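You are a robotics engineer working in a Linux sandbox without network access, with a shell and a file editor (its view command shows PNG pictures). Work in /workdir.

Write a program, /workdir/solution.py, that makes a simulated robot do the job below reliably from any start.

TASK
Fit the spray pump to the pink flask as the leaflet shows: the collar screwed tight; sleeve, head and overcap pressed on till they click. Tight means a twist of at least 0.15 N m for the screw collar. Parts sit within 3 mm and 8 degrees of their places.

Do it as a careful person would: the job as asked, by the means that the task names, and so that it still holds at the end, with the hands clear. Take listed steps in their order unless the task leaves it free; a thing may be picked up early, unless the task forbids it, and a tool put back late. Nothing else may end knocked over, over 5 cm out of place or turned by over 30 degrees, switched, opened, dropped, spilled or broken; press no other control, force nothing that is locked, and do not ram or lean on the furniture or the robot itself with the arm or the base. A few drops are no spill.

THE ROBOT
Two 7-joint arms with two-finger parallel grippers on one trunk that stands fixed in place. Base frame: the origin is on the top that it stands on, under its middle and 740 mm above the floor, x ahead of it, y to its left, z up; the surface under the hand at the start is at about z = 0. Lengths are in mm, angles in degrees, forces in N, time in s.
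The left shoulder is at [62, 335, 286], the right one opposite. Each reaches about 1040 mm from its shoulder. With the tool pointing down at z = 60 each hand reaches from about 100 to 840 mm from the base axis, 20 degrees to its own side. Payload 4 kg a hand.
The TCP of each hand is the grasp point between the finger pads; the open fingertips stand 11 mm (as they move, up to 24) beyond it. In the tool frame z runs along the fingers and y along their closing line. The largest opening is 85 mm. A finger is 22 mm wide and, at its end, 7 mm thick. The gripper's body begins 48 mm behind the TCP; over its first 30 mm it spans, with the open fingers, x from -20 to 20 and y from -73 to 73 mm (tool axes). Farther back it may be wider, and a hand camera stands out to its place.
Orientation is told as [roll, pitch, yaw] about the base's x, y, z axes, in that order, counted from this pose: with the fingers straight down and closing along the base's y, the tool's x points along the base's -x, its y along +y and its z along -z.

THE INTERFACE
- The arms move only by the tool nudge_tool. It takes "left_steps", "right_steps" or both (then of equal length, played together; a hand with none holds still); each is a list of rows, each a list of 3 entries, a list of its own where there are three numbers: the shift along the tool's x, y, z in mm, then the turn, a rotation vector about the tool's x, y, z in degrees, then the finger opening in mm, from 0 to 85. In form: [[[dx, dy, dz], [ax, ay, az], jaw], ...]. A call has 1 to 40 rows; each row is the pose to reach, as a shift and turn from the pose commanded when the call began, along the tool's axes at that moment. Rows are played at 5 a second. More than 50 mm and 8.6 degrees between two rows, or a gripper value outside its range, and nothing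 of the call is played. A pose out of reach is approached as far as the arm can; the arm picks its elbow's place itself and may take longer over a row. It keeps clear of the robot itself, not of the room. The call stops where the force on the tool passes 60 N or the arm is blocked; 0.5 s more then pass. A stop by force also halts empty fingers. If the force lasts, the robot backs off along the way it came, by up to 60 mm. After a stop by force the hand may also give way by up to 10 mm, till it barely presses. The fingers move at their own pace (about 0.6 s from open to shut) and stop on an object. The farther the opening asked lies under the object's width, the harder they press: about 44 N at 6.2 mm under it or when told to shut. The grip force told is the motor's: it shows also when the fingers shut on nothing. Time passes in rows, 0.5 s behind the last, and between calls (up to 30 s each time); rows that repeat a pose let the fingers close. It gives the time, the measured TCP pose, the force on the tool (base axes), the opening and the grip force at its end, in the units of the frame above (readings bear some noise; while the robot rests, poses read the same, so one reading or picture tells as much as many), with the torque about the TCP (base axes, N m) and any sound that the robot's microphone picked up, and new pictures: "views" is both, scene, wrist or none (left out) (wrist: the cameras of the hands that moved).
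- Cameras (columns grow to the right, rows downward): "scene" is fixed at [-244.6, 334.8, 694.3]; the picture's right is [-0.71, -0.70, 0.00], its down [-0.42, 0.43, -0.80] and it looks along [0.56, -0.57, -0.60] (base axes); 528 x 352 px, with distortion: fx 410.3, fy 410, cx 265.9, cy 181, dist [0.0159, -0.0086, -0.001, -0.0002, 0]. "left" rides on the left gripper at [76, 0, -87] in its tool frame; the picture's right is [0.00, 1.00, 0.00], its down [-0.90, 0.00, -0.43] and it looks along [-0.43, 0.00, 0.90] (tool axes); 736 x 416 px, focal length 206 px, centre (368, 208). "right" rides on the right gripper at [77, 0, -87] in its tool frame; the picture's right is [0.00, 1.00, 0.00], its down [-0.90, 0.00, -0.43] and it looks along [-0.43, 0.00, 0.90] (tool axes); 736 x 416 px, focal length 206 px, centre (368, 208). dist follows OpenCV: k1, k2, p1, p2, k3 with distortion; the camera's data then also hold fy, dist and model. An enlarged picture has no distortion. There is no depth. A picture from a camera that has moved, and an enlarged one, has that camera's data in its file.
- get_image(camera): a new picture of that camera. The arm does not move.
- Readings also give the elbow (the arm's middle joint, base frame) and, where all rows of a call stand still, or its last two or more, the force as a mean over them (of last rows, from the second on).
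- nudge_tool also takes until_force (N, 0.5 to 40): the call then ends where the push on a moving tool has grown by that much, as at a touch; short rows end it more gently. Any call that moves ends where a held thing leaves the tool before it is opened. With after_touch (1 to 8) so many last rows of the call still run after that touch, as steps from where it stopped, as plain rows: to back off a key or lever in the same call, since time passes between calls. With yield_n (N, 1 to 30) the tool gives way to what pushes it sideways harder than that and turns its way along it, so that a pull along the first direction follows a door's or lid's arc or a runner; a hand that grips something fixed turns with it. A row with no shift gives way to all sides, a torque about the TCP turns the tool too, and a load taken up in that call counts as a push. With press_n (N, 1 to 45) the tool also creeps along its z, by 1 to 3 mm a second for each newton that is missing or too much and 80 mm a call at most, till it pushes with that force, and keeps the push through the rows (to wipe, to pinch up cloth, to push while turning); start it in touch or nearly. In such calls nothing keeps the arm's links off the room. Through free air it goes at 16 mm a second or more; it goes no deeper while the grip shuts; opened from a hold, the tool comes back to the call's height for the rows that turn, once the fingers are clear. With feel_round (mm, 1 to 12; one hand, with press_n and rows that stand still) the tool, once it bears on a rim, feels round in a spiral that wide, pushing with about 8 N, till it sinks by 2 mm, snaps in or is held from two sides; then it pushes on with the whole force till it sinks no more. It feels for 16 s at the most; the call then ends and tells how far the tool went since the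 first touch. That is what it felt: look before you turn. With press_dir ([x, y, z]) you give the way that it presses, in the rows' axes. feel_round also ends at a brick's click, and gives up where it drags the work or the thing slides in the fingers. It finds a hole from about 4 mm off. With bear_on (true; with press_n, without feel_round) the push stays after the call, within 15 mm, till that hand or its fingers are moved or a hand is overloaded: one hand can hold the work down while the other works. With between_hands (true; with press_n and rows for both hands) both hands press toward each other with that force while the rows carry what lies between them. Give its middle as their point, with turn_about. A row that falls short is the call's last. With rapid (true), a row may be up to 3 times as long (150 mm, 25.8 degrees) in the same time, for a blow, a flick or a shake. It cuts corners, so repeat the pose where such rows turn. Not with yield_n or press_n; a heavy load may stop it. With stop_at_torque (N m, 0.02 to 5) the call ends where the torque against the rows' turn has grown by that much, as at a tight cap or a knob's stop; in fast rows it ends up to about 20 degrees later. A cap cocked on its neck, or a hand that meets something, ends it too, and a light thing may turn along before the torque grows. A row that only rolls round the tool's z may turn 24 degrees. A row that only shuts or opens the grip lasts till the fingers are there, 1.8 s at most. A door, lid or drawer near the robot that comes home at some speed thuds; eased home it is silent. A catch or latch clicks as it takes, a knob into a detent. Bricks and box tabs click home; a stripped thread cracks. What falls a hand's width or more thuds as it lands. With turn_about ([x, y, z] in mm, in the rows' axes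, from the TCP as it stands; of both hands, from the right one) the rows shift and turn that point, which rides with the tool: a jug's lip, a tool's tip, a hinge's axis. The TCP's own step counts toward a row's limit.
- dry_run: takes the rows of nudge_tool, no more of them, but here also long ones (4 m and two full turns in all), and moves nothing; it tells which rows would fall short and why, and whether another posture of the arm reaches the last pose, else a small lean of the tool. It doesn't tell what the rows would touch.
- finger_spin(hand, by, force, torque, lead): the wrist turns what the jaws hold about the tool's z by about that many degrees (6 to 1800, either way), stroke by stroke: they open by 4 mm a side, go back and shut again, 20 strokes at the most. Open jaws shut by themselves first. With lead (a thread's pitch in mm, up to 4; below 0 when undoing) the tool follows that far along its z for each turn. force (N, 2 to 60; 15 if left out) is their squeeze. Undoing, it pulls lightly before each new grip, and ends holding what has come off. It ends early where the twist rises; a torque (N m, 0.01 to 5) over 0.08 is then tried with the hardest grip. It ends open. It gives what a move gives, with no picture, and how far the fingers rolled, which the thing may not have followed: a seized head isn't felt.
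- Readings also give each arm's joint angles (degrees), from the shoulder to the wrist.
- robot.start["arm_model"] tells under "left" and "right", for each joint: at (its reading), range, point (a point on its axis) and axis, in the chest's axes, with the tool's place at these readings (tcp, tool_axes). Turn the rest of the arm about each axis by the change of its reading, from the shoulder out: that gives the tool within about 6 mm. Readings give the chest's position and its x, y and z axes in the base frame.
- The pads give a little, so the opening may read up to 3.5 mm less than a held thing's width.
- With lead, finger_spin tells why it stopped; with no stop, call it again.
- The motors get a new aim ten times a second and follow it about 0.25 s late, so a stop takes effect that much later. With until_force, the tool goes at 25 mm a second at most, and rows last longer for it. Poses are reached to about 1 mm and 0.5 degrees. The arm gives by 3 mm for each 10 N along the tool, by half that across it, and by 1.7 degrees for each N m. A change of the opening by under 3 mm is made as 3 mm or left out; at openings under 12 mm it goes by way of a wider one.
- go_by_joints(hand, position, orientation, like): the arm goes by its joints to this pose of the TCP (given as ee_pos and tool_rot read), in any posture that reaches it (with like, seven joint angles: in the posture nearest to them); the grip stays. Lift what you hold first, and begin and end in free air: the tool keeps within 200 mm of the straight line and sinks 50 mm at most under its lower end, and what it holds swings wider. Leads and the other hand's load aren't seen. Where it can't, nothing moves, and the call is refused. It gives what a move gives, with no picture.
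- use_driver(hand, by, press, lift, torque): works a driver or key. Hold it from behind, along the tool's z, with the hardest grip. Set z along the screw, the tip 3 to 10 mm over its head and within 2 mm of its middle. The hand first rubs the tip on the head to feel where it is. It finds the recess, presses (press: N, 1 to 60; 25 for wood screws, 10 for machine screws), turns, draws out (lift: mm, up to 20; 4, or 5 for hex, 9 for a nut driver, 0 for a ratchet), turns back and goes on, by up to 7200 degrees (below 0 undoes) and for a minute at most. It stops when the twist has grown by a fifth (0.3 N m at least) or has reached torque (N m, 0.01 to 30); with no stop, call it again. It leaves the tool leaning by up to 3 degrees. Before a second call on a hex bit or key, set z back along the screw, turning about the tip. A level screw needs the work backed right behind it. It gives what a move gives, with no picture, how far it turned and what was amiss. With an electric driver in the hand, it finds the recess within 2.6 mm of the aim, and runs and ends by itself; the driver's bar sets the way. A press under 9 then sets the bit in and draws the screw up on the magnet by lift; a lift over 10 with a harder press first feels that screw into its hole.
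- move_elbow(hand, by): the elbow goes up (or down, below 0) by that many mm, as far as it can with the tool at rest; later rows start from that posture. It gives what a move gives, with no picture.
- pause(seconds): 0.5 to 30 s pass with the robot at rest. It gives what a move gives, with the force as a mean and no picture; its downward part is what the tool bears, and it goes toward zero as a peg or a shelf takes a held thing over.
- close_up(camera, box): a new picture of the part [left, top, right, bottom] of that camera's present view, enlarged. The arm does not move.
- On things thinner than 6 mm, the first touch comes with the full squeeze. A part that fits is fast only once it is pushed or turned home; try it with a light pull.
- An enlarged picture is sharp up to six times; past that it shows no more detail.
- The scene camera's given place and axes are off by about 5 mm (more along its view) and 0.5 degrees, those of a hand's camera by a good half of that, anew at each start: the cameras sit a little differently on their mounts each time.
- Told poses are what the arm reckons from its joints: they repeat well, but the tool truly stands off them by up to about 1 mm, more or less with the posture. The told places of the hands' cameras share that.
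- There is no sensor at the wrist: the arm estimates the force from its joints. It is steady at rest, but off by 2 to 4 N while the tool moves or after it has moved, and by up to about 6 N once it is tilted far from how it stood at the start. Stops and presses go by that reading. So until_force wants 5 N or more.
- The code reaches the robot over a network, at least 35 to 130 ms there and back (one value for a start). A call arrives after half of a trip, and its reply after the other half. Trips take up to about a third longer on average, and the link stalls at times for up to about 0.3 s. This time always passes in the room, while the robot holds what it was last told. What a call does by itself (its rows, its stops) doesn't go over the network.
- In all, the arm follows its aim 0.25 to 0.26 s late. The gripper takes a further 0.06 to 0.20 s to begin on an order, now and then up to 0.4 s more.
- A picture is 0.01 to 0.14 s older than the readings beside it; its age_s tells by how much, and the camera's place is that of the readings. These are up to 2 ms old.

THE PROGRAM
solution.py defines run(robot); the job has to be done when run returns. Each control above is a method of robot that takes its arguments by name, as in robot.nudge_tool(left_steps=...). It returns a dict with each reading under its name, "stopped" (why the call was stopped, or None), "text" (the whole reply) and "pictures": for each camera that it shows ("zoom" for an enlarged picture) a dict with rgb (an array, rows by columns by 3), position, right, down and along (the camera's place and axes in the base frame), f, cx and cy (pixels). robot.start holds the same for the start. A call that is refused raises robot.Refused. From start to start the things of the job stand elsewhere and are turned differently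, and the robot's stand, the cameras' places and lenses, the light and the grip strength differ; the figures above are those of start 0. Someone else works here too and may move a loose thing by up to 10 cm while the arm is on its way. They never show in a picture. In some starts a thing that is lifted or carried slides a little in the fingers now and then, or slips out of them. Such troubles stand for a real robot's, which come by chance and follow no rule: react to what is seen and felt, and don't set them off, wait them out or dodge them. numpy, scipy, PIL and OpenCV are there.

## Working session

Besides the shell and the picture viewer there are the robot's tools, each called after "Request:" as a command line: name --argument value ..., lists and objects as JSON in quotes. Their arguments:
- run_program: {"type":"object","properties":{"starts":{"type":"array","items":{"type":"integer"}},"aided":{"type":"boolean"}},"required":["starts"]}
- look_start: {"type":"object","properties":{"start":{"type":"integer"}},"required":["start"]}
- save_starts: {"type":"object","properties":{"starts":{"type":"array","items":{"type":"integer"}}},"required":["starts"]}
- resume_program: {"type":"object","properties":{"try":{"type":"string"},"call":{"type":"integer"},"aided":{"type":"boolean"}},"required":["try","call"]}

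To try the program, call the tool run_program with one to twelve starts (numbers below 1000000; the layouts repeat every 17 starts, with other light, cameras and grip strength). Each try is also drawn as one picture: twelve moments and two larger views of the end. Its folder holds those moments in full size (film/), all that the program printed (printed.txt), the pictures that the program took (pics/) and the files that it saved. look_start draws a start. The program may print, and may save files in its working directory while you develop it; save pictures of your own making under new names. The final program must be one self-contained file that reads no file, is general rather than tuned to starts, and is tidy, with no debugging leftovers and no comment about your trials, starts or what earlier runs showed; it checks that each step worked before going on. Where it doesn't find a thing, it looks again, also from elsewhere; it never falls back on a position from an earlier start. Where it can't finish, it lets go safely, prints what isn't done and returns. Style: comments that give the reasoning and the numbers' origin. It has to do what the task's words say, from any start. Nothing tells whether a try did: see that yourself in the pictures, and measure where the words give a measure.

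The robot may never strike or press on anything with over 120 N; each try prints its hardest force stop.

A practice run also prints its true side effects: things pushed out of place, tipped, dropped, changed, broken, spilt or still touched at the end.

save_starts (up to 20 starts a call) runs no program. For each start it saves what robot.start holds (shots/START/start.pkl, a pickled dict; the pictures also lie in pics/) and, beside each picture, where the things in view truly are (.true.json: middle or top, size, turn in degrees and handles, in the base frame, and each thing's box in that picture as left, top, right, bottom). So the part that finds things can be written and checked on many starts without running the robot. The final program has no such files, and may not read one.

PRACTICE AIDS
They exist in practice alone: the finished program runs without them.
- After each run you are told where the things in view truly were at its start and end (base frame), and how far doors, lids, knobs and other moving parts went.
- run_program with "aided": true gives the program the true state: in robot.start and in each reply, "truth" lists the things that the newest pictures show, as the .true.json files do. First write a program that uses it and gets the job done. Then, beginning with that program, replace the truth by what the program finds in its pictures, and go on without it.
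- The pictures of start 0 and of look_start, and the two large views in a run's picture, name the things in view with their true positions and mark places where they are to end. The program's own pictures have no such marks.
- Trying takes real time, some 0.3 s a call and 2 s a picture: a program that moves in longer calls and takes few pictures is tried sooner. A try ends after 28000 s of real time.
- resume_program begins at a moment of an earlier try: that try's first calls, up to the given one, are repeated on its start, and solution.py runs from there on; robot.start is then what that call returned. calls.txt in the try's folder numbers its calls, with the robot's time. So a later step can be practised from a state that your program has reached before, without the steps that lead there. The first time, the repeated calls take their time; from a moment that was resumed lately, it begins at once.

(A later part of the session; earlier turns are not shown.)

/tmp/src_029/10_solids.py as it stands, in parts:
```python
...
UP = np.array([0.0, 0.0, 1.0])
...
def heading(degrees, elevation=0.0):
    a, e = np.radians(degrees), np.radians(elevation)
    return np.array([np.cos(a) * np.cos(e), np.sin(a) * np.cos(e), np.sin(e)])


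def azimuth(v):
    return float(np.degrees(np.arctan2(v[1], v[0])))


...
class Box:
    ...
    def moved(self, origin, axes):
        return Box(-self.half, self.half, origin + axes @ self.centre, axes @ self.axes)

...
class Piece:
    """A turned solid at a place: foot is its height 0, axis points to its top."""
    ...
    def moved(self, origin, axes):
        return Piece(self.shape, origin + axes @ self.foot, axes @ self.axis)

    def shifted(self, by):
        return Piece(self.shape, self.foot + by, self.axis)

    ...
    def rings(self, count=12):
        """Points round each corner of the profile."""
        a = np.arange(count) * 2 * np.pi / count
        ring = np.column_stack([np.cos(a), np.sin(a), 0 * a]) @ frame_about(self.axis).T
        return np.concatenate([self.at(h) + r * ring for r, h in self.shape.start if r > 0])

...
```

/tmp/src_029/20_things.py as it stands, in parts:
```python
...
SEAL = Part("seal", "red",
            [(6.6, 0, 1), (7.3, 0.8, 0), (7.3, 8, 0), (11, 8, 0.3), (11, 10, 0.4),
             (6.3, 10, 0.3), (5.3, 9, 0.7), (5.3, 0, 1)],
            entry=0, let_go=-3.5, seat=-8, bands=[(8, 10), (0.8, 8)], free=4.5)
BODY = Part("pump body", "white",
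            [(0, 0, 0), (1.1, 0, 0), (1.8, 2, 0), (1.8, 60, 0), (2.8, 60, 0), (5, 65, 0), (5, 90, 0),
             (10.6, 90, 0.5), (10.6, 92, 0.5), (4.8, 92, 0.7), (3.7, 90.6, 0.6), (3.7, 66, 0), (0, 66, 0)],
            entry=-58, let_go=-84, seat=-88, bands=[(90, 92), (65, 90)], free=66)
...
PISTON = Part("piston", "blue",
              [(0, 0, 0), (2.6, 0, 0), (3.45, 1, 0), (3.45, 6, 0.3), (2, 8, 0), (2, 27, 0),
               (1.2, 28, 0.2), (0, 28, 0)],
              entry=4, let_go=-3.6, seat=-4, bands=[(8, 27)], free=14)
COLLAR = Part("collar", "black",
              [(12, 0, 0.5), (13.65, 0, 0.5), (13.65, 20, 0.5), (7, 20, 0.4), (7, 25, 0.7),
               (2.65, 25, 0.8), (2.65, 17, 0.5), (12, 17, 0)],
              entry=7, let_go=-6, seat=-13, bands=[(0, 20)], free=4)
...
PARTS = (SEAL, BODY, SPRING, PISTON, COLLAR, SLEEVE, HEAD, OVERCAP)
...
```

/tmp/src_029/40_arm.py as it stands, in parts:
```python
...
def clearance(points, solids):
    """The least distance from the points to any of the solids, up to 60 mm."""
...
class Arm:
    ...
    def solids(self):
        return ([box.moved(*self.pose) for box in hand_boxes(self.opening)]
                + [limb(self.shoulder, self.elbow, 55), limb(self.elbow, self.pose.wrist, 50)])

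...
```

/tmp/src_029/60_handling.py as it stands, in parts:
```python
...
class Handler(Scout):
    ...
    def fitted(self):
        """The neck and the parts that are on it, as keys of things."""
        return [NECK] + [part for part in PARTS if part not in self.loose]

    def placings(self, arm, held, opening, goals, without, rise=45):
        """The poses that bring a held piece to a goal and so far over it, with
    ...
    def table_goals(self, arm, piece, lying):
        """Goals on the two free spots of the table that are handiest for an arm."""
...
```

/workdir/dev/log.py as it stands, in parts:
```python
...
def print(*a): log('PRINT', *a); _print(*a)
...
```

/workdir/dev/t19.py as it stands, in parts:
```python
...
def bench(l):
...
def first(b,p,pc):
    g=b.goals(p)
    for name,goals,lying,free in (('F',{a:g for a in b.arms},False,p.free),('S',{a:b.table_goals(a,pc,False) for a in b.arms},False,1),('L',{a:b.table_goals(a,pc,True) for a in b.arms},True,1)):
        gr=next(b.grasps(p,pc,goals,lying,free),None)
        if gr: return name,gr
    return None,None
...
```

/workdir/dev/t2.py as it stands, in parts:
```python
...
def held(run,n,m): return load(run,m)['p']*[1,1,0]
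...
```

```bash
cd /workdir; cat dev/t19.py; cat dev/t8.py | head -40; cat dev/L; cat dev/sum.py; ls runs | tail -14; ls runs/035_start61
```

```text
from t8 import *
PL=pickle.load(open('pl.pkl','rb')); RR=pickle.load(open('rec.pkl','rb'))
class R:
    def __init__(s,l): s.start=pickle.load(open(f'/workdir/shots/{l}/start.pkl','rb'))
def bench(l):
    r=L[l]; T=tr(r)['first']; b=Fitter(R(l))
    for n,f in FIX.items(): b.stand(f,np.array(T[n]['centre'][:2]+[T[n]['yaw']]))
    b.stand(WALLS,b.places[FLASK]); b.rim=np.append(b.places[FLASK][:2],RIM); b.things[NECK]=[Piece(NECK,b.rim)]
    P={}
    for n,p in NAMES.items():
        pc=Piece(p.shape,*RR[r][n]); t=tr(r)['last'][n]
        if l==7 and p is SLEEVE: pc=Piece(p.shape,T[n]['centre'][:2]+[0.])
        else: pc=pc.shifted(np.array(t['centre'])-pc.at(p.shape.high/2) if (l,p)!=(6,HEAD) else 0)
        z=pc.rings(24)[:,2].min(); lv=np.array([0,8,12,16]); pc=pc.shifted(UP*(lv-z)[np.argmin(abs(lv-z))])
        P[p]=pc; b.things[p]=[pc]
    return b,P
def first(b,p,pc):
    g=b.goals(p)
    for name,goals,lying,free in (('F',{a:g for a in b.arms},False,p.free),('S',{a:b.table_goals(a,pc,False) for a in b.arms},False,1),('L',{a:b.table_goals(a,pc,True) for a in b.arms},True,1)):
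        gr=next(b.grasps(p,pc,goals,lying,free),None)
        if gr: return name,gr
    return None,None
def job(l):
    b,P=bench(l); out=[]
    for p in PARTS:
        t0=time.time(); name,g=first(b,p,P[p])
        if g:
            pose=pose_for(g.hold.held,g.piece,g.spin); h=g.hold.held; lean=np.degrees(np.arctan2(h.axis[0],-h.axis[2]))
            room=Hands(g.hold.width,g.opening).room(pose,b.solids([p])); low=pose.place(hand_points(g.hold.width))[:,2].min()
            if l==1 or name!='F' or abs(lean)>1 or room<5 or g.hold.cost>1 or pose.tilt>2: out.append(f"{p.name} {name}{g.arm.side[0]} a{lean:.0f} t{pose.tilt:.0f} c{g.hold.cost:.1f} x{h.centre[0]:.1f} room{room:.1f} low{low:.1f} {time.time()-t0:.0f}s")
        else: out.append(p.name+f' NONE {time.time()-t0:.0f}s')
        b.loose.remove(p); b.things[p]=[Piece(p.shape,b.rim+p.seat*UP)]
    return l,out
if __name__=='__main__':
    from multiprocessing import Pool
    with Pool(2) as Q:
        for l,out in Q.imap(job,range(17)): print(l,*out,sep=' | ')
from lib import *
C=pickle.load(open('cal.pkl','rb'))
def cv(r,tag): 
    vs=[v.corrected(C[r,v.z['side']][0]) for v in views(r,tag)]
    for v in vs: v.solids=[b.moved(v.z['p'],v.z['R']) for b in hand_boxes(v.z['w'])]
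    return vs
L={int(r[9:])%17:r for r in RUNS}
if __name__=='__main__':
  PL={}
  for r in RUNS:
    T=tr(r)['first']; ov=cv(r,'over'); tl=cv(r,'tile'); t0=time.time(); out=[]; F=T['square spray flask']
    area=(grid(420,170,0,step=12)@turn(UP,F['yaw']).T)[:,:2]+F['centre'][:2]; taken=[]
    for n in ('leaflet','square spray flask','pump holder','closure holder'):
        t=T[n]
        if n=='leaflet': p,s=place_fixture(FIX[n],ov,grid(450,600,step=40)+[500,0],facing=np.array(F['centre']))
        else:
            p,s=place_fixture(FIX[n],ov+tl,area,taken); p=refine_fixture(FIX[n],tl,p)
            out.append(f"{(np.array(p[:2])-t['centre'][:2])@turn(UP,t['yaw'])[:2,:2]} {wrap(p[2]-t['yaw']):.1f}")
        taken+=FIX[n].stood(*p); PL[r,n]=p
    print(r[9:],*out,f'{time.time()-t0:.1f}s',sep=' | ')
  pickle.dump(PL,open('pl.pkl','wb'))
#!/bin/bash
# L run from to  -> log lines between sim times, without dry_run/recognise noise
awk -v a=${2:-0} -v b=${3:-99999} '$1+0>=a && $1+0<=b && $2 ~ /^\[/' /workdir/runs/$1/log.txt | grep -v -E "${4:-dry_run|recognise|colour|sharpen|fit_in_hand|rehome}" | sed -E 's/ +/ /g; s/\[ /[/g; s/([0-9])\. /\1 /g; s/\.0([],])/\1/g' | cut -c1-${W:-190}
import re,glob,sys
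for f in sorted(glob.glob(f'/workdir/runs/{sys.argv[1]}/log.txt')):
    t=open(f).read(); cur=[]; 
    n=lambda p: len(re.findall(p,t))
    noz=re.findall(r'nozzle <.*> (\S+) -> (\S+)',t); bore=re.findall(r'bore .* (\S+)\n',t)
    ins=re.findall(r'inspect (sleeve|head|overcap|collar) -> <\[ *\S+ +\S+ +([\d.]+) *\] ax\[ *(\S+) +(\S+)',t); last={k:(float(z),round(57.3*(float(a)**2+float(b)**2)**.5)) for k,z,a,b in ins}
    print(f.split('/')[-2][4:], 'snap',n('heard:[^|\n]*snap'),'thud',n('thud'),'crack',n('crack'),'tq',n('torque asked'),'align',n('] align'),'press',n('] press'),'survey',n('] survey'),'slip',n('slipped \w+ -> True'),
      'noz',[round((float(b)-float(a)+180)%360-180) for a,b in noz if b[0] in '-0123456789'],'bore',[round(float(b),2) for b in bore],' '.join(f'{k[:2]}{v}' for k,v in last.items()), 'cpu',re.findall(r'END cpu (\d+)',t), 'CRASH'*n('CRASH'))
033_start43
034_start43
035_start43
035_start57
035_start60
035_start61
035_start62
035_start63
035_start64
035_start65
035_start66
035_start67
035_start68
035_start70
calls.txt
film
film.png
k
log.txt
pics
printed.txt
solution.py
```

```bash
cd /workdir; cat dev/log.py dev/inject.py; cat src/55_scout.py
```

```text
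# ---- DEV ONLY -------------------------------------------------------------
import os, pickle, time, json, traceback
np.set_printoptions(precision=2, suppress=True, legacy='1.21')
TRUTH = {}; NOW = [0.0, 0]
TN = dict(zip(PARTS, ['neck seal','pump body','pump spring','pump piston','screw collar','collar sleeve','spray head','spray overcap']))
_print = print
def log(*a):
    with open('log.txt', 'a') as f: _print(f'{NOW[0]:5.0f} [{NOW[1]}]', *a, file=f)
def print(*a): log('PRINT', *a); _print(*a)
class Spy:
    STD = ('time', 'left_', 'right_', 'chest', 'head pan', 'left joints', 'right joints')
    def __init__(s, robot):
        s.r, s.start, s.Refused = robot, robot.start, robot.Refused
        s.note(robot.start)
    def note(s, r):
        for t in r.get('truth') or []:
            o = TRUTH.get(t['name'])
            if t['name'] in ('spray head', 'pump piston', 'square spray flask') and o and (o['yaw'], o['centre'], o['tilt']) != (t['yaw'], t['centre'], t['tilt']) and t['centre'][2] < 150: log('      YAW', t['name'], t['yaw'], t['centre'], t['tilt'])
            TRUTH[t['name']] = t
        if 'time' in r: NOW[0] = float(r['time'])
    def __getattr__(s, name):
        def call(**kw):
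            NOW[1] += 1
            try: r = getattr(s.r, name)(**kw)
            except s.Refused as e: log('   ! REFUSED', name, str(e)[:200]); raise
            s.note(r)
            x = ' | '.join(l for l in r['text'].split('\n') if l and not l.startswith(s.STD) and not l.startswith('stops so far'))
            if name not in ('close_up', 'get_image') and x and (name != 'dry_run' or 'short' in x): log('   !', name, x[:230])
            return r
        return call
def brief(x):
    if isinstance(x, (Part, Fixture)): return x.name
    if isinstance(x, Arm): return x.side
    if isinstance(x, Piece): return f'<{x.foot} ax{x.axis}>'
    if isinstance(x, Pose): return f'({x.origin} t{x.tilt:.1f} y{azimuth(x.axes[:,0]):.0f})'
    if isinstance(x, Grasp): return f'G({x.arm.side} held{brief(x.hold.held)} spin{x.spin} open{x.opening:.0f})'
    if isinstance(x, Answer): return f'A({x.score:.0f} {x.support:.2f} {brief(x.piece)})'
    if isinstance(x, View): return 'V'
    if isinstance(x, (float, np.floating)): return f'{x:.2f}'
    if isinstance(x, np.ndarray): return str(x) if x.size <= 6 else '..'
    if isinstance(x, (list, tuple)): return '[' + ' '.join(brief(y) for y in x) + ']' if len(x) <= 3 else f'[{len(x)}]'
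    if isinstance(x, dict): return '{}'
    return str(x)
def truth(a):
    for x in a:
        if isinstance(x, Piece): x = next((p for p in PARTS if p.shape is x.shape), None)
        if isinstance(x, Part) and TN[x] in TRUTH: t = TRUTH[TN[x]]; return f"  T{t['centre']} tilt{t['tilt']} z{t['foot_top_z']}" + (f" yaw{t.get('yaw')}" if x is HEAD else '')
    return ''
def _strip(x):
    if isinstance(x, View): return x.but(cache={})
    if isinstance(x, list): return [_strip(y) for y in x]
    return x.name if isinstance(x, Part) else x
class _P(pickle.Pickler):
    def reducer_override(s, o):
        if isinstance(o, (View, Box, Piece, Shape)): return dict, ({'_cls': type(o).__name__, **o.__dict__},)
        return NotImplemented
def keep(tag, a):
    os.makedirs('k', exist_ok=True); _P(open(f'k/{NOW[1]:04d}_{tag}.pkl', 'wb')).dump([_strip(x) for x in a])
def traced(f, name, method, save=False, extra=None, args=True):
    def g(*a, **k):
        b = a[1:] if method else a
        if save: keep(name + ''.join('_' + x.name.split()[-1] for x in b[:1] if isinstance(x, Part)), b)
        t0 = time.process_time()
        try: r = f(*a, **k)
        except Exception as e: log(name, *map(brief, b), 'RAISED', repr(e)[:150] + truth(b)); raise
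        try: log(name, *(map(brief, b) if args else ()), '->', brief(r), extra(*a) if extra else '', truth(b), f'cpu{time.process_time()-t0:.0f}' if time.process_time() - t0 > 3 else '')
        except Exception as e: log(name, 'LOGFAIL', repr(e))
        return r
    return g
def _forces(s, *a): return ' '.join(f'F{x.force}' for x in s.arms if x.pose.gap_to(x.home)[0] > 10)
for n, e in dict(unfold=None, calibrate=lambda s, a: f'{a.camera_error} rim{s.rim}', survey=lambda s, *a: ' '.join(f'{k.name}{v}' for k, v in s.places.items()) + '\n        ' + ' '.join(f'{k.name}{v[0].round() if v else None}' for k, v in s.spots.items()),
                 examine=None, sharpen=None, take=lambda s, p, g: f'w{g.arm.opening} {brief(g.arm.pose)}', carry=None, set_down=None, withdraw=None, rehome=None, align=lambda s, a, *r: f'now{brief(a.pose)} held{brief(a.held)}', slipped=None,
                 insert=lambda s, a, *r: f'at{a.pose.origin} F{a.force}', inspect=None, reach_down=None, press=None, screw=None, label_side=None, nozzle=None, install=None).items():
    setattr(Fitter, n, traced(getattr(Fitter, n), n, True, extra=e))
for n, sv in dict(recognise=False, fit_in_hand=True, nozzle_in=True).items(): globals()[n] = traced(globals()[n], n, False, sv, args=False)
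_cs = colour_share
def colour_share(part, views, piece):
    r = _cs(part, views, piece); keep('seen_' + part.name.split()[-1], [part, views, piece]); log(f'   colour {r:.2f} support {support([for_fitting(part, v, piece.centre) for v in views], piece)[0]:.2f}'); return r
_pick = Fitter.pick
def pick(s, part, piece, goals, lying, free):
    r = _pick(s, part, piece, goals, lying, free)
    if r is None: log('pick NONE', part.name, lying, free)
    return r
Fitter.pick = pick
_look = Fitter.look
def look(s, arm, points, *a, **k):
    r = _look(s, arm, points, *a, **k)
    if r is None: log('look NONE', arm.side, points.mean(0))
    return r
Fitter.look = look
_play = Arm.play
def play(s, poses, rest=2, **o):
    r = _play(s, poses, rest, **o)
    if (rest == 1 and not o) or (o and np.linalg.norm(s.force) > 6): log(f'      {s.pose.origin} F{s.force}')
    return r
Arm.play = play
_install = Fitter.install
def install(s, part):
    _install(s, part)
    if part is BODY and TRUTH: log('EMPTY', s.spring_is_in())
Fitter.install = install
_sampled = sampled
_sii = Fitter.spring_is_in
def spring_is_in(s):
    global sampled
    got = []
    def sampled(*a): got.append(_sampled(*a)); return got[-1]
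    r = _sii(s); sampled = _sampled
    if got: log('   bore', np.percentile(got[-2][0], [10, 30, 50, 70, 90]), np.median(got[-1][0]), (got[-2][0] < .3 * np.median(got[-1][0])).mean())
    return r
Fitter.spring_is_in = spring_is_in
_run = run
def run(robot):
    try: _run(Spy(robot))
    except Exception as e: log('CRASH', traceback.format_exc()); _print('CRASH', repr(e)[:100])
    log('END cpu', time.process_time())

# ---- DEV: grips higher than it believes, as after a slide
_take = Fitter.take
RNG = np.random.default_rng()
def take(s, part, grasp):
    most = {SPRING: 5, PISTON: 9.5, HEAD: 6.5, COLLAR: 9, SLEEVE: 9, OVERCAP: 12, SEAL: 1.5}.get(part, 0)
    pose = pose_for(grasp.hold.held, grasp.piece, grasp.spin)
    if grasp.piece.tilt > 5 or pose.tilt > 35 or RNG.random() < .25 or part in TAKEN: most = 0
    TAKEN.add(part)
    d = pose.axes.T @ -UP * most * RNG.uniform(.55, 1)
    _take(s, part, grasp._replace(hold=grasp.hold._replace(held=grasp.hold.held.shifted(d))))
    log('INJECT', part.name, d, brief(grasp.arm.held))
    grasp.arm.held = grasp.arm.held.shifted(-d)
TAKEN = set()
Fitter.take = take


# ---------------------------------------------------------------------------
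# Finding the things
# ---------------------------------------------------------------------------

class Scout(Bench):
    """Knows where the fixtures stand and where the loose parts were last seen."""

    def __init__(self, robot):
        super().__init__(robot)
        self.places, self.spots, self.loose = {}, {}, list(PARTS)
        self.rim, self.surveys = None, 0

    def stand(self, fixture, place):
        self.places[fixture] = place
        self.things[fixture] = [box for box in fixture.stood(*place) if box.most[2] > 1]

    def on_table(self, points):
        """Points given along and across the flask, +y toward the leaflet, in the base frame."""
        x, y, yaw = self.places[FLASK]
        return np.asarray(points, float) @ turn(UP, yaw).T + [x, y, 0]

    def explore(self):
        self.unfold()
        views = []
        # Wide pictures from high up, where nothing can be in the arms' way.
        for x, y, height in ((480, 120, 420), (340, 200, 470), (580, 200, 400)):
            for arm in self.arms:
                views.append(arm.picture())
                if self.travel(arm, Pose(np.array([x, y * arm.outward, height], float),
                                         turn(UP, 180 - 90 * arm.outward) @ DOWN)):
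                    views.append(arm.picture())
                self.rest(arm)
            flask, seen = place_fixture(FLASK, views, grid(450, 600, step=15) + [500, 0])
            leaflet, read = place_fixture(LEAFLET, views, grid(450, 600, step=40) + [500, 0], facing=flask)
            if seen > 0.25 and read > 0.4:
                break
        else:
            raise Trouble("the flask or the leaflet does not show")
        flask[2] += 180 * (abs(wrap(flask[2] - leaflet[2])) > 90)
        for fixture, place in ((FLASK, flask), (WALLS, flask), (LEAFLET, leaflet)):
            self.stand(fixture, place)
        self.rim = np.append(flask[:2], RIM)
        self.things[NECK] = [Piece(NECK, self.rim)]
        for arm in self.arms:
            self.calibrate(arm)
        self.survey(views)

    def calibrate(self, arm):
        """Pictures of the neck from several rolls, heights and sides tell the camera's
        place on the hand apart from the neck's place on the table."""
        self.rest(self.other(arm))
        outward, views, neck = azimuth(self.rim - arm.shoulder), [], self.rim + grid(8, 8, 0, step=8)
        for shift in (0, 25):
            for roll, height in ((-135, 60), (-45, 100), (45, 60), (135 - 2 * shift, 100)):
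                pose = Pose(self.rim + (height + shift) * UP, turn(UP, outward + 180 + roll + shift) @ DOWN)
                if self.travel(arm, pose):
                    views.append(self.view(arm, neck, 18, [NECK]))
            for distance, elevation in ((220, 45), (320, 65)):
                views = self.looks(arm, 1, neck, 18, views, distance=distance, elevations=(elevation, 55),
                                   without=[NECK])
            found = calibrate(views, self.rim)
            if found:
                arm.camera_error, self.rim = found
                self.things[NECK] = [Piece(NECK, self.rim)]
                self.stand(FLASK, np.append(self.rim[:2], self.places[FLASK][2]))
                return
        raise Trouble("the flask's neck does not show")

    def survey(self, wide=()):
        """Pictures the table tile by tile, to place the holders and to spot the loose parts.
        Each survey looks from other places, and every third takes in the table's ends."""
        shift = (0, 70, -70)[self.surveys % 3]
        columns = np.arange(-330, 331, 220) if self.surveys % 3 < 2 else np.arange(-550, 551, 220)
        rows = (-90, 90) if self.surveys % 3 < 2 else (-230, -60, 110)
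        self.surveys += 1
        tiles = []
        for i, x in enumerate(columns):
            for y in rows[::(-1) ** i]:
                tile = self.on_table(grid(110, 90, 0, step=45) + [x + shift / 2, y, 0])
                arm = self.nearer(tile.mean(0))
                view = self.look(arm, tile, 8, 400, (90, 75, 60, 45) if shift == 0 else (75, 90, 60, 45))
                if view:
                    tiles.append(view.but(solids=arm.solids() + self.other(arm).solids()))
        self.stand(FLASK, refine_fixture(FLASK, tiles, self.places[FLASK], off=3))
        area, taken = self.on_table(grid(420, 170, 0, step=12))[:, :2], list(self.things[FLASK])
        for holder in HOLDERS:
            place, seen = place_fixture(holder, tiles + list(wide), area, taken)
            if seen > 0.35:
                self.stand(holder, refine_fixture(holder, tiles, place))
            taken += self.things.get(holder, [])
        glass, stand, *tabs = self.things[FLASK]
        covers = self.solids([FLASK, WALLS, *HOLDERS, *PARTS]) + [glass, *tabs]
        wood = [stand] + [box for holder in HOLDERS for box in self.things.get(holder, [])]
        table = Box((-740, -415, -1), (740, 415, 200), self.on_table([0, 0, 0]), turn(UP, self.places[FLASK][2]))
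        self.spots = sightings([tile.behind(covers) for tile in tiles], self.loose, wood, table)
        for part, spots in self.spots.items():
            # How it lies is not known yet, so the hands keep off all that it may take up.
            reach = max(part.shape.radius, min(part.shape.high / 2, 14)) + 5
            self.things[part] = [Box(spot - [reach, reach, 30], spot + reach) for spot in spots[:1]]

    def levels(self, point, radius):
        """The heights on which a part may rest near a point."""
        levels = {0}
        for fixture in (FLASK, *HOLDERS):
            for box in self.things.get(fixture, []):
                if box.distance(np.append(point[:2], box.centre[2])) < radius and box.most[2] < point[2] + 25:
                    levels |= {round(box.most[2]), *fixture.floors}
        return sorted(levels)

    def examine(self, part, point):
        """How the part lies near a point, or None if it isn't there."""
        arm, shape = self.nearer(point), part.shape
        levels, perched = self.levels(point, shape.radius), np.linalg.norm(point - self.rim) < 45
        if perched:
            # On the neck it may have caught at any height.
            levels += list(point[2] - shape.middle + np.arange(-12, 13, 4))
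        points = point + grid(5, 5, 3, step=3)
        # Of the pump body in its socket only the top shows, but it may lie flat, too.
        margin = Piece(shape, point).size / 2 + 10 if point[2] < 60 else 30
        views = self.looks(arm, 2, points, margin, without=[part])
        best, flipped = recognise(part, views, point, levels)
        if best.support > 0.3 and (best.support < 0.5 or part is not SPRING and best.score < flipped.score + 8):
            # Only a look at one of its ends tells which end that is.
            sideways = [point + sign * 200 * unit(np.cross(best.piece.axis, UP) + 0.8 * UP) for sign in (1, -1)]
            view = self.look(arm, points, margin, elevations=(40, 55), without=[part],
                             unlike=[view.eye for view in views] + sideways)
            views += [view] if view else []
            best, flipped = recognise(part, views, point, levels)
        # The spring has no sharp outline, and the stand's grey tabs look much like it.
        if (best.support < (0.36 if part is SPRING else 0.45) or colour_share(part, views, best.piece) < 0.2
                or clearance(best.piece.centre[None], self.things[FLASK]) < 1.5):
            return None
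        for holder in HOLDERS:
            if clearance(best.piece.rings(), self.things.get(holder, [])) < 20:
                self.stand(holder, refine_fixture(
                    holder, [view.but(solids=[best.piece]) for view in views], self.places[holder], off=2))
        # The level that it rests on is known better than the cameras tell its height.
        drops = np.array(levels) - best.piece.rings(24)[:, 2].min()
        drop = drops[np.argmin(np.abs(drops))]
        return best.piece.shifted(drop * UP * (abs(drop) < 3.5 and not perched))

    def locate(self, part):
        """Finds a loose part: where it was last seen, and else by surveying anew."""
        for attempt in range(5):
            if attempt:
                self.survey()
            for point in self.spots[part][:3 if attempt else 1]:
                piece = self.examine(part, point)
                if piece:
                    self.things[part], self.spots[part] = [piece], [piece.at(part.shape.high / 2)]
                    return piece
        raise Missing(f"the {part.name} is nowhere to be seen")
```

```bash
cd /workdir; dev/L 035_start61 0 99999 | head -70; cat runs/035_start61/printed.txt | tail -20 | cut -c1-300
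```

```text
 17 [4] unfold -> None 
 58 [34] calibrate left -> None [-5.01 -2.67 2.79 -0.23 0.6 -0.16] rim[351.51 -0.44 108 ] 
 85 [55] calibrate right -> None [-2.26 -1.22 4.25 -0.16 0.11 -0.08] rim[350.28 -0.06 108 ] 
 112 [83] survey [4] -> None flask[350.24 -0.22 269.95] walls[347.64 1.16 270.04] leaflet[620.41 -74.15 272.05] pump holder[317.47 232.13 270.36] closure holder[362.16 -217.18 266.85]
 125 [91] examine seal [319.29 73.2 6 ] -> <[321.51 73.29 0 ] ax[-0 -0 1.]> T[320, 74, 5] tilt0 z[0, 10] 
 154 [108] take seal G(right held<[-1 -0 30.01] ax[0 0 -1.]> spin24 open32) -> None w21.4 ([320.5 75 67.1] t0.3 y114) T[320, 74, 42] tilt0 z[37, 47] 
 154 [108] INJECT seal [-0 -0 1.32] <[-1.11 0.22 30 ] ax[0 -0.01 -1 ]>
 155 [110] ! nudge_tool heard: thud | stopped in row 5 (right hand): the held thing left the tool; the commanded pose is now the measured one
 155 [110] carry right [36] 15.50 RAISED Trouble('the right hand did not get where it should (the held thing left the tool)')
 155 [110] PRINT Trying again, as the right hand did not get where it should (the held thing left the tool).
 163 [114] withdraw -> None 
 170 [120] examine seal [322.6 70.6 10 ] -> None T[320, 74, 42] tilt0 z[37, 47] cpu3
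 199 [146] survey -> None flask[351.34 0.08 270.18] walls[347.64 1.16 270.04] leaflet[620.41 -74.15 272.05] pump holder[317.63 232.34 270.46] closure holder[362.54 -217.38 266.98]
 214 [154] examine seal [159.1 2.05 6 ] -> <[156.62 1.04 10 ] ax[-0 0 -1.]> T[320, 74, 42] tilt0 z[37, 47] 
 214 [154] pick NONE seal False 4.5
 214 [154] pick NONE seal False 1
 214 [154] pick NONE seal True 1
 214 [154] PRINT Trying again, as there is no way to take the seal.
 231 [158] withdraw -> None 
 238 [164] examine seal [156.62 1.04 5 ] -> <[156.93 1.31 10 ] ax[0 0 -1.]> T[320, 74, 42] tilt0 z[37, 47] 
 238 [164] pick NONE seal False 4.5
 238 [164] pick NONE seal False 1
 238 [164] pick NONE seal True 1
 238 [164] PRINT Trying again, as there is no way to take the seal.
 251 [167] withdraw -> None 
 257 [173] examine seal [156.93 1.31 5 ] -> <[156.86 1.08 10 ] ax[-0 0 -1.]> T[320, 74, 42] tilt0 z[37, 47] 
 257 [173] pick NONE seal False 4.5
 257 [173] pick NONE seal False 1
 257 [173] pick NONE seal True 1
 257 [173] PRINT Trying again, as there is no way to take the seal.
 271 [176] withdraw -> None 
 277 [182] examine seal [156.86 1.08 5 ] -> <[156.87 1.06 10 ] ax[0 0 -1.]> T[320, 74, 42] tilt0 z[37, 47] 
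 277 [182] pick NONE seal False 4.5
 277 [182] pick NONE seal False 1
 277 [182] pick NONE seal True 1
 277 [182] PRINT Trying again, as there is no way to take the seal.
 291 [185] withdraw -> None 
 297 [191] examine seal [156.87 1.06 5 ] -> <[156.99 1.05 10 ] ax[0 0 -1.]> T[320, 74, 42] tilt0 z[37, 47] 
 297 [191] pick NONE seal False 4.5
 297 [191] pick NONE seal False 1
 297 [191] pick NONE seal True 1
 297 [191] PRINT Trying again, as there is no way to take the seal.
 312 [194] withdraw -> None 
 318 [200] examine seal [156.99 1.05 5 ] -> <[156.89 1.14 10 ] ax[0 0 -1.]> T[320, 74, 42] tilt0 z[37, 47] 
 318 [200] pick NONE seal False 4.5
 318 [200] pick NONE seal False 1
 318 [200] pick NONE seal True 1
 318 [200] PRINT Trying again, as there is no way to take the seal.
 333 [203] withdraw -> None 
 339 [209] examine seal [156.89 1.14 5 ] -> <[156.82 1.14 10 ] ax[-0 0 -1.]> T[320, 74, 42] tilt0 z[37, 47] 
 339 [209] pick NONE seal False 4.5
 339 [209] pick NONE seal False 1
 339 [209] pick NONE seal True 1
 339 [209] PRINT Trying again, as there is no way to take the seal.
 353 [212] withdraw -> None 
 353 [212] install seal RAISED Trouble('the seal does not go home') T[320, 74, 42] tilt0 z[37, 47]
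 353 [212] PRINT Stopped, as the seal does not go home. Not fitted: seal, pump body, spring, piston, collar, sleeve, head, overcap.
 353 [212] withdraw -> None 
 353 [212] END cpu 74.091669153
Trying again, as the right hand did not get where it should (the held thing left the tool).
Trying again, as there is no way to take the seal.
Trying again, as there is no way to take the seal.
Trying again, as there is no way to take the seal.
Trying again, as there is no way to take the seal.
Trying again, as there is no way to take the seal.
Trying again, as there is no way to take the seal.
Trying again, as there is no way to take the seal.
Stopped, as the seal does not go home. Not fitted: seal, pump body, spring, piston, collar, sleeve, head, overcap.
```

```bash
cd /workdir/dev; head -30 lib.py; cat > t56.py <<'EOF'
import sys
from t19 import *
def poses(p, xy):
    s=p.shape; o=np.append(xy,0.); out={}
    if p not in (BODY,): out['up']=Piece(s,o); out['inv']=Piece(s,o+s.high*UP,-UP)
    for b in (20,140,260):
        el={SEAL:30,BODY:6,PISTON:-3,COLLAR:0}.get(p,0)
        pc=Piece(s,o,heading(b,el)); pc=pc.shifted(o-pc.centre); pc=pc.shifted(-UP*pc.rings(24)[:,2].min()); out[f'ly{b}']=pc
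    return out
def job(a):
    l,pi,xy=a; p=PARTS[pi]; b,P=bench(l)
    for q in PARTS[:pi]: b.loose.remove(q); b.things[q]=[Piece(q.shape,b.rim+q.seat*UP)]
    out=[]
    for n,pc in poses(p,xy).items():
        if clearance(pc.rings(),b.solids([p]))<1: continue
        chain=''
        for _ in range(4):
            b.things[p]=[pc]
            name,g=first(b,p,pc)
            if not g: chain+='!!'; break
            chain+=name
            if name=='F': break
            goals=b.table_goals(g.arm,pc,name=='L')
            c,pose=next(b.placings(g.arm,g.hold.held,g.opening,goals,b.fitted()+[p]),(None,None))
            if pose is None: chain+='?'; break
            pc=g.hold.held.moved(*pose)
            if p is SEAL and name=='L': pc=Piece(p.shape,pc.foot,heading(azimuth(pc.axis),30)); pc=pc.shifted(-UP*pc.rings(24)[:,2].min())
        out.append(f'{n}:{chain}')
    return f'{p.name:9s} {xy} '+' '.join(out)
if __name__=='__main__':
    from multiprocessing import Pool
    parts=[int(c) for c in sys.argv[1]]
    with Pool(2) as Q:
        for r in Q.imap(job,[(10,pi,xy) for pi in parts for xy in ((157,1),(260,-60),(440,60),(200,-130))]): print(r,flush=True)
EOF
export OMP_NUM_THREADS=1; time python t56.py 01234567
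```

```text
import glob, pickle, sys, json, os, time
for f in sorted(glob.glob('/workdir/src/*.py')): exec(compile(open(f).read(), f, 'exec'))
np.set_printoptions(precision=2, suppress=True)
def rundir(run): return run if run.startswith('/') else glob.glob(f'/workdir/runs/{run}')[-1]
def views(run, tag='*'):
    out=[]
    for f in sorted(glob.glob(f'{rundir(run)}/z/*_{tag}.pkl')):
        z=pickle.load(open(f,'rb')); v=View(z['rgb'],z['eye'],z['axes'],z['focal'],z['centre']); v.z=z; t=table_tint(v.rgb); v.table=t if t is not None else np.array([-.35,-.03,4.84]); v.n=int(os.path.basename(f)[:3]); out.append(v)
    return out
def tr(run): return json.load(open(f'{rundir(run)}/truth.json'))
def bgr(v, k=1, g=0.8):
    im=(255*(np.clip(v.rgb[..., ::-1],0,255)/255.)**g).astype('u1').copy()
    return im if k==1 else cv2.resize(im,None,fx=k,fy=k,interpolation=cv2.INTER_CUBIC if k>1 else cv2.INTER_AREA)
def over(v, solids, k=1, im=None, col=(0,255,0)):
    im=bgr(v,k) if im is None else im
    P=lambda p: tuple(int(x) for x in np.rint(((v.project(p)+.5)*k-.5)*8).clip(-1e5,1e5))
    for s in solids:
        if isinstance(s,Box):
            c=s.corners()
            for i in range(8):
                for b in (1,2,4):
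                    if not i&b and min((c[[i,i|b]]-v.eye)@v.axes[:,2])>10: cv2.line(im,P(c[i]),P(c[i|b]),col,1,cv2.LINE_AA,3)
        else:
            t=Trace(v,s,max(0.8,4/v.scale(s.centre)/k))
            for p in t.points: cv2.circle(im,P(p),5,col,-1,cv2.LINE_AA,3)
    return im
def crop(v, im, p, size, k=1):
    c=(v.project(p)+.5)*k; size=(size,size) if np.isscalar(size) else size
    return cv2.getRectSubPix(im,size,(float(c[0]),float(c[1])))
def label(im,t): cv2.putText(im,str(t),(2,12),0,.42,(0,255,255),1,cv2.LINE_AA); return im
seal      (157, 1) up:F inv:!! ly20:F ly140:F ly260:F
seal      (260, -60) up:F inv:LF ly20:F ly140:F ly260:F
seal      (440, 60) up:F inv:LF ly20:F ly140:F ly260:F
seal      (200, -130) up:F inv:LF ly20:F ly140:F ly260:F
pump body (157, 1) ly20:F ly140:F ly260:F
pump body (260, -60) ly20:F ly140:F ly260:F
pump body (440, 60) ly140:F
pump body (200, -130) ly20:F ly140:F ly260:F
spring    (157, 1) up:F inv:F ly20:F ly140:F ly260:F
spring    (260, -60) up:F inv:F ly20:F ly140:F ly260:F
spring    (440, 60) up:F inv:F ly20:F ly140:F ly260:F
spring    (200, -130) up:F inv:F ly20:F ly140:F ly260:F
piston    (157, 1) up:F inv:LF ly20:F ly140:F ly260:F
piston    (260, -60) up:F inv:LF ly20:F ly140:F ly260:F
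piston    (440, 60) up:F inv:LF ly20:F ly140:F ly260:F
piston    (200, -130) up:F inv:LF ly20:F ly140:F ly260:F
collar    (157, 1) up:F inv:LF ly20:F ly140:F ly260:F
collar    (260, -60) up:F inv:LF ly20:F ly140:F ly260:F
collar    (440, 60) up:F inv:LF ly20:F ly140:F ly260:F
collar    (200, -130) up:F inv:LF ly20:F ly140:F ly260:F
sleeve    (157, 1) up:F inv:LF ly20:F ly140:F ly260:F
sleeve    (260, -60) up:F inv:LF ly20:F ly140:F ly260:F
sleeve    (440, 60) up:F inv:LF ly20:F ly140:F ly260:F
sleeve    (200, -130) up:F inv:LF ly20:F ly140:F ly260:F
head      (157, 1) up:F inv:LF ly20:F ly140:F ly260:F
head      (260, -60) up:F inv:LF ly20:F ly140:F ly260:F
head      (440, 60) up:F inv:LF ly20:F ly140:F ly260:F
head      (200, -130) up:F inv:LF ly20:F ly140:F ly260:F
overcap   (157, 1) up:F inv:LF ly20:F ly140:F ly260:F
overcap   (260, -60) up:F inv:LF ly20:F ly140:F ly260:F
overcap   (440, 60) up:F inv:LF ly20:F ly140:F ly260:F
overcap   (200, -130) up:F inv:LF ly20:F ly140:F ly260:F
real	2m45.366s
user	5m26.541s
sys	0m0.285s
```

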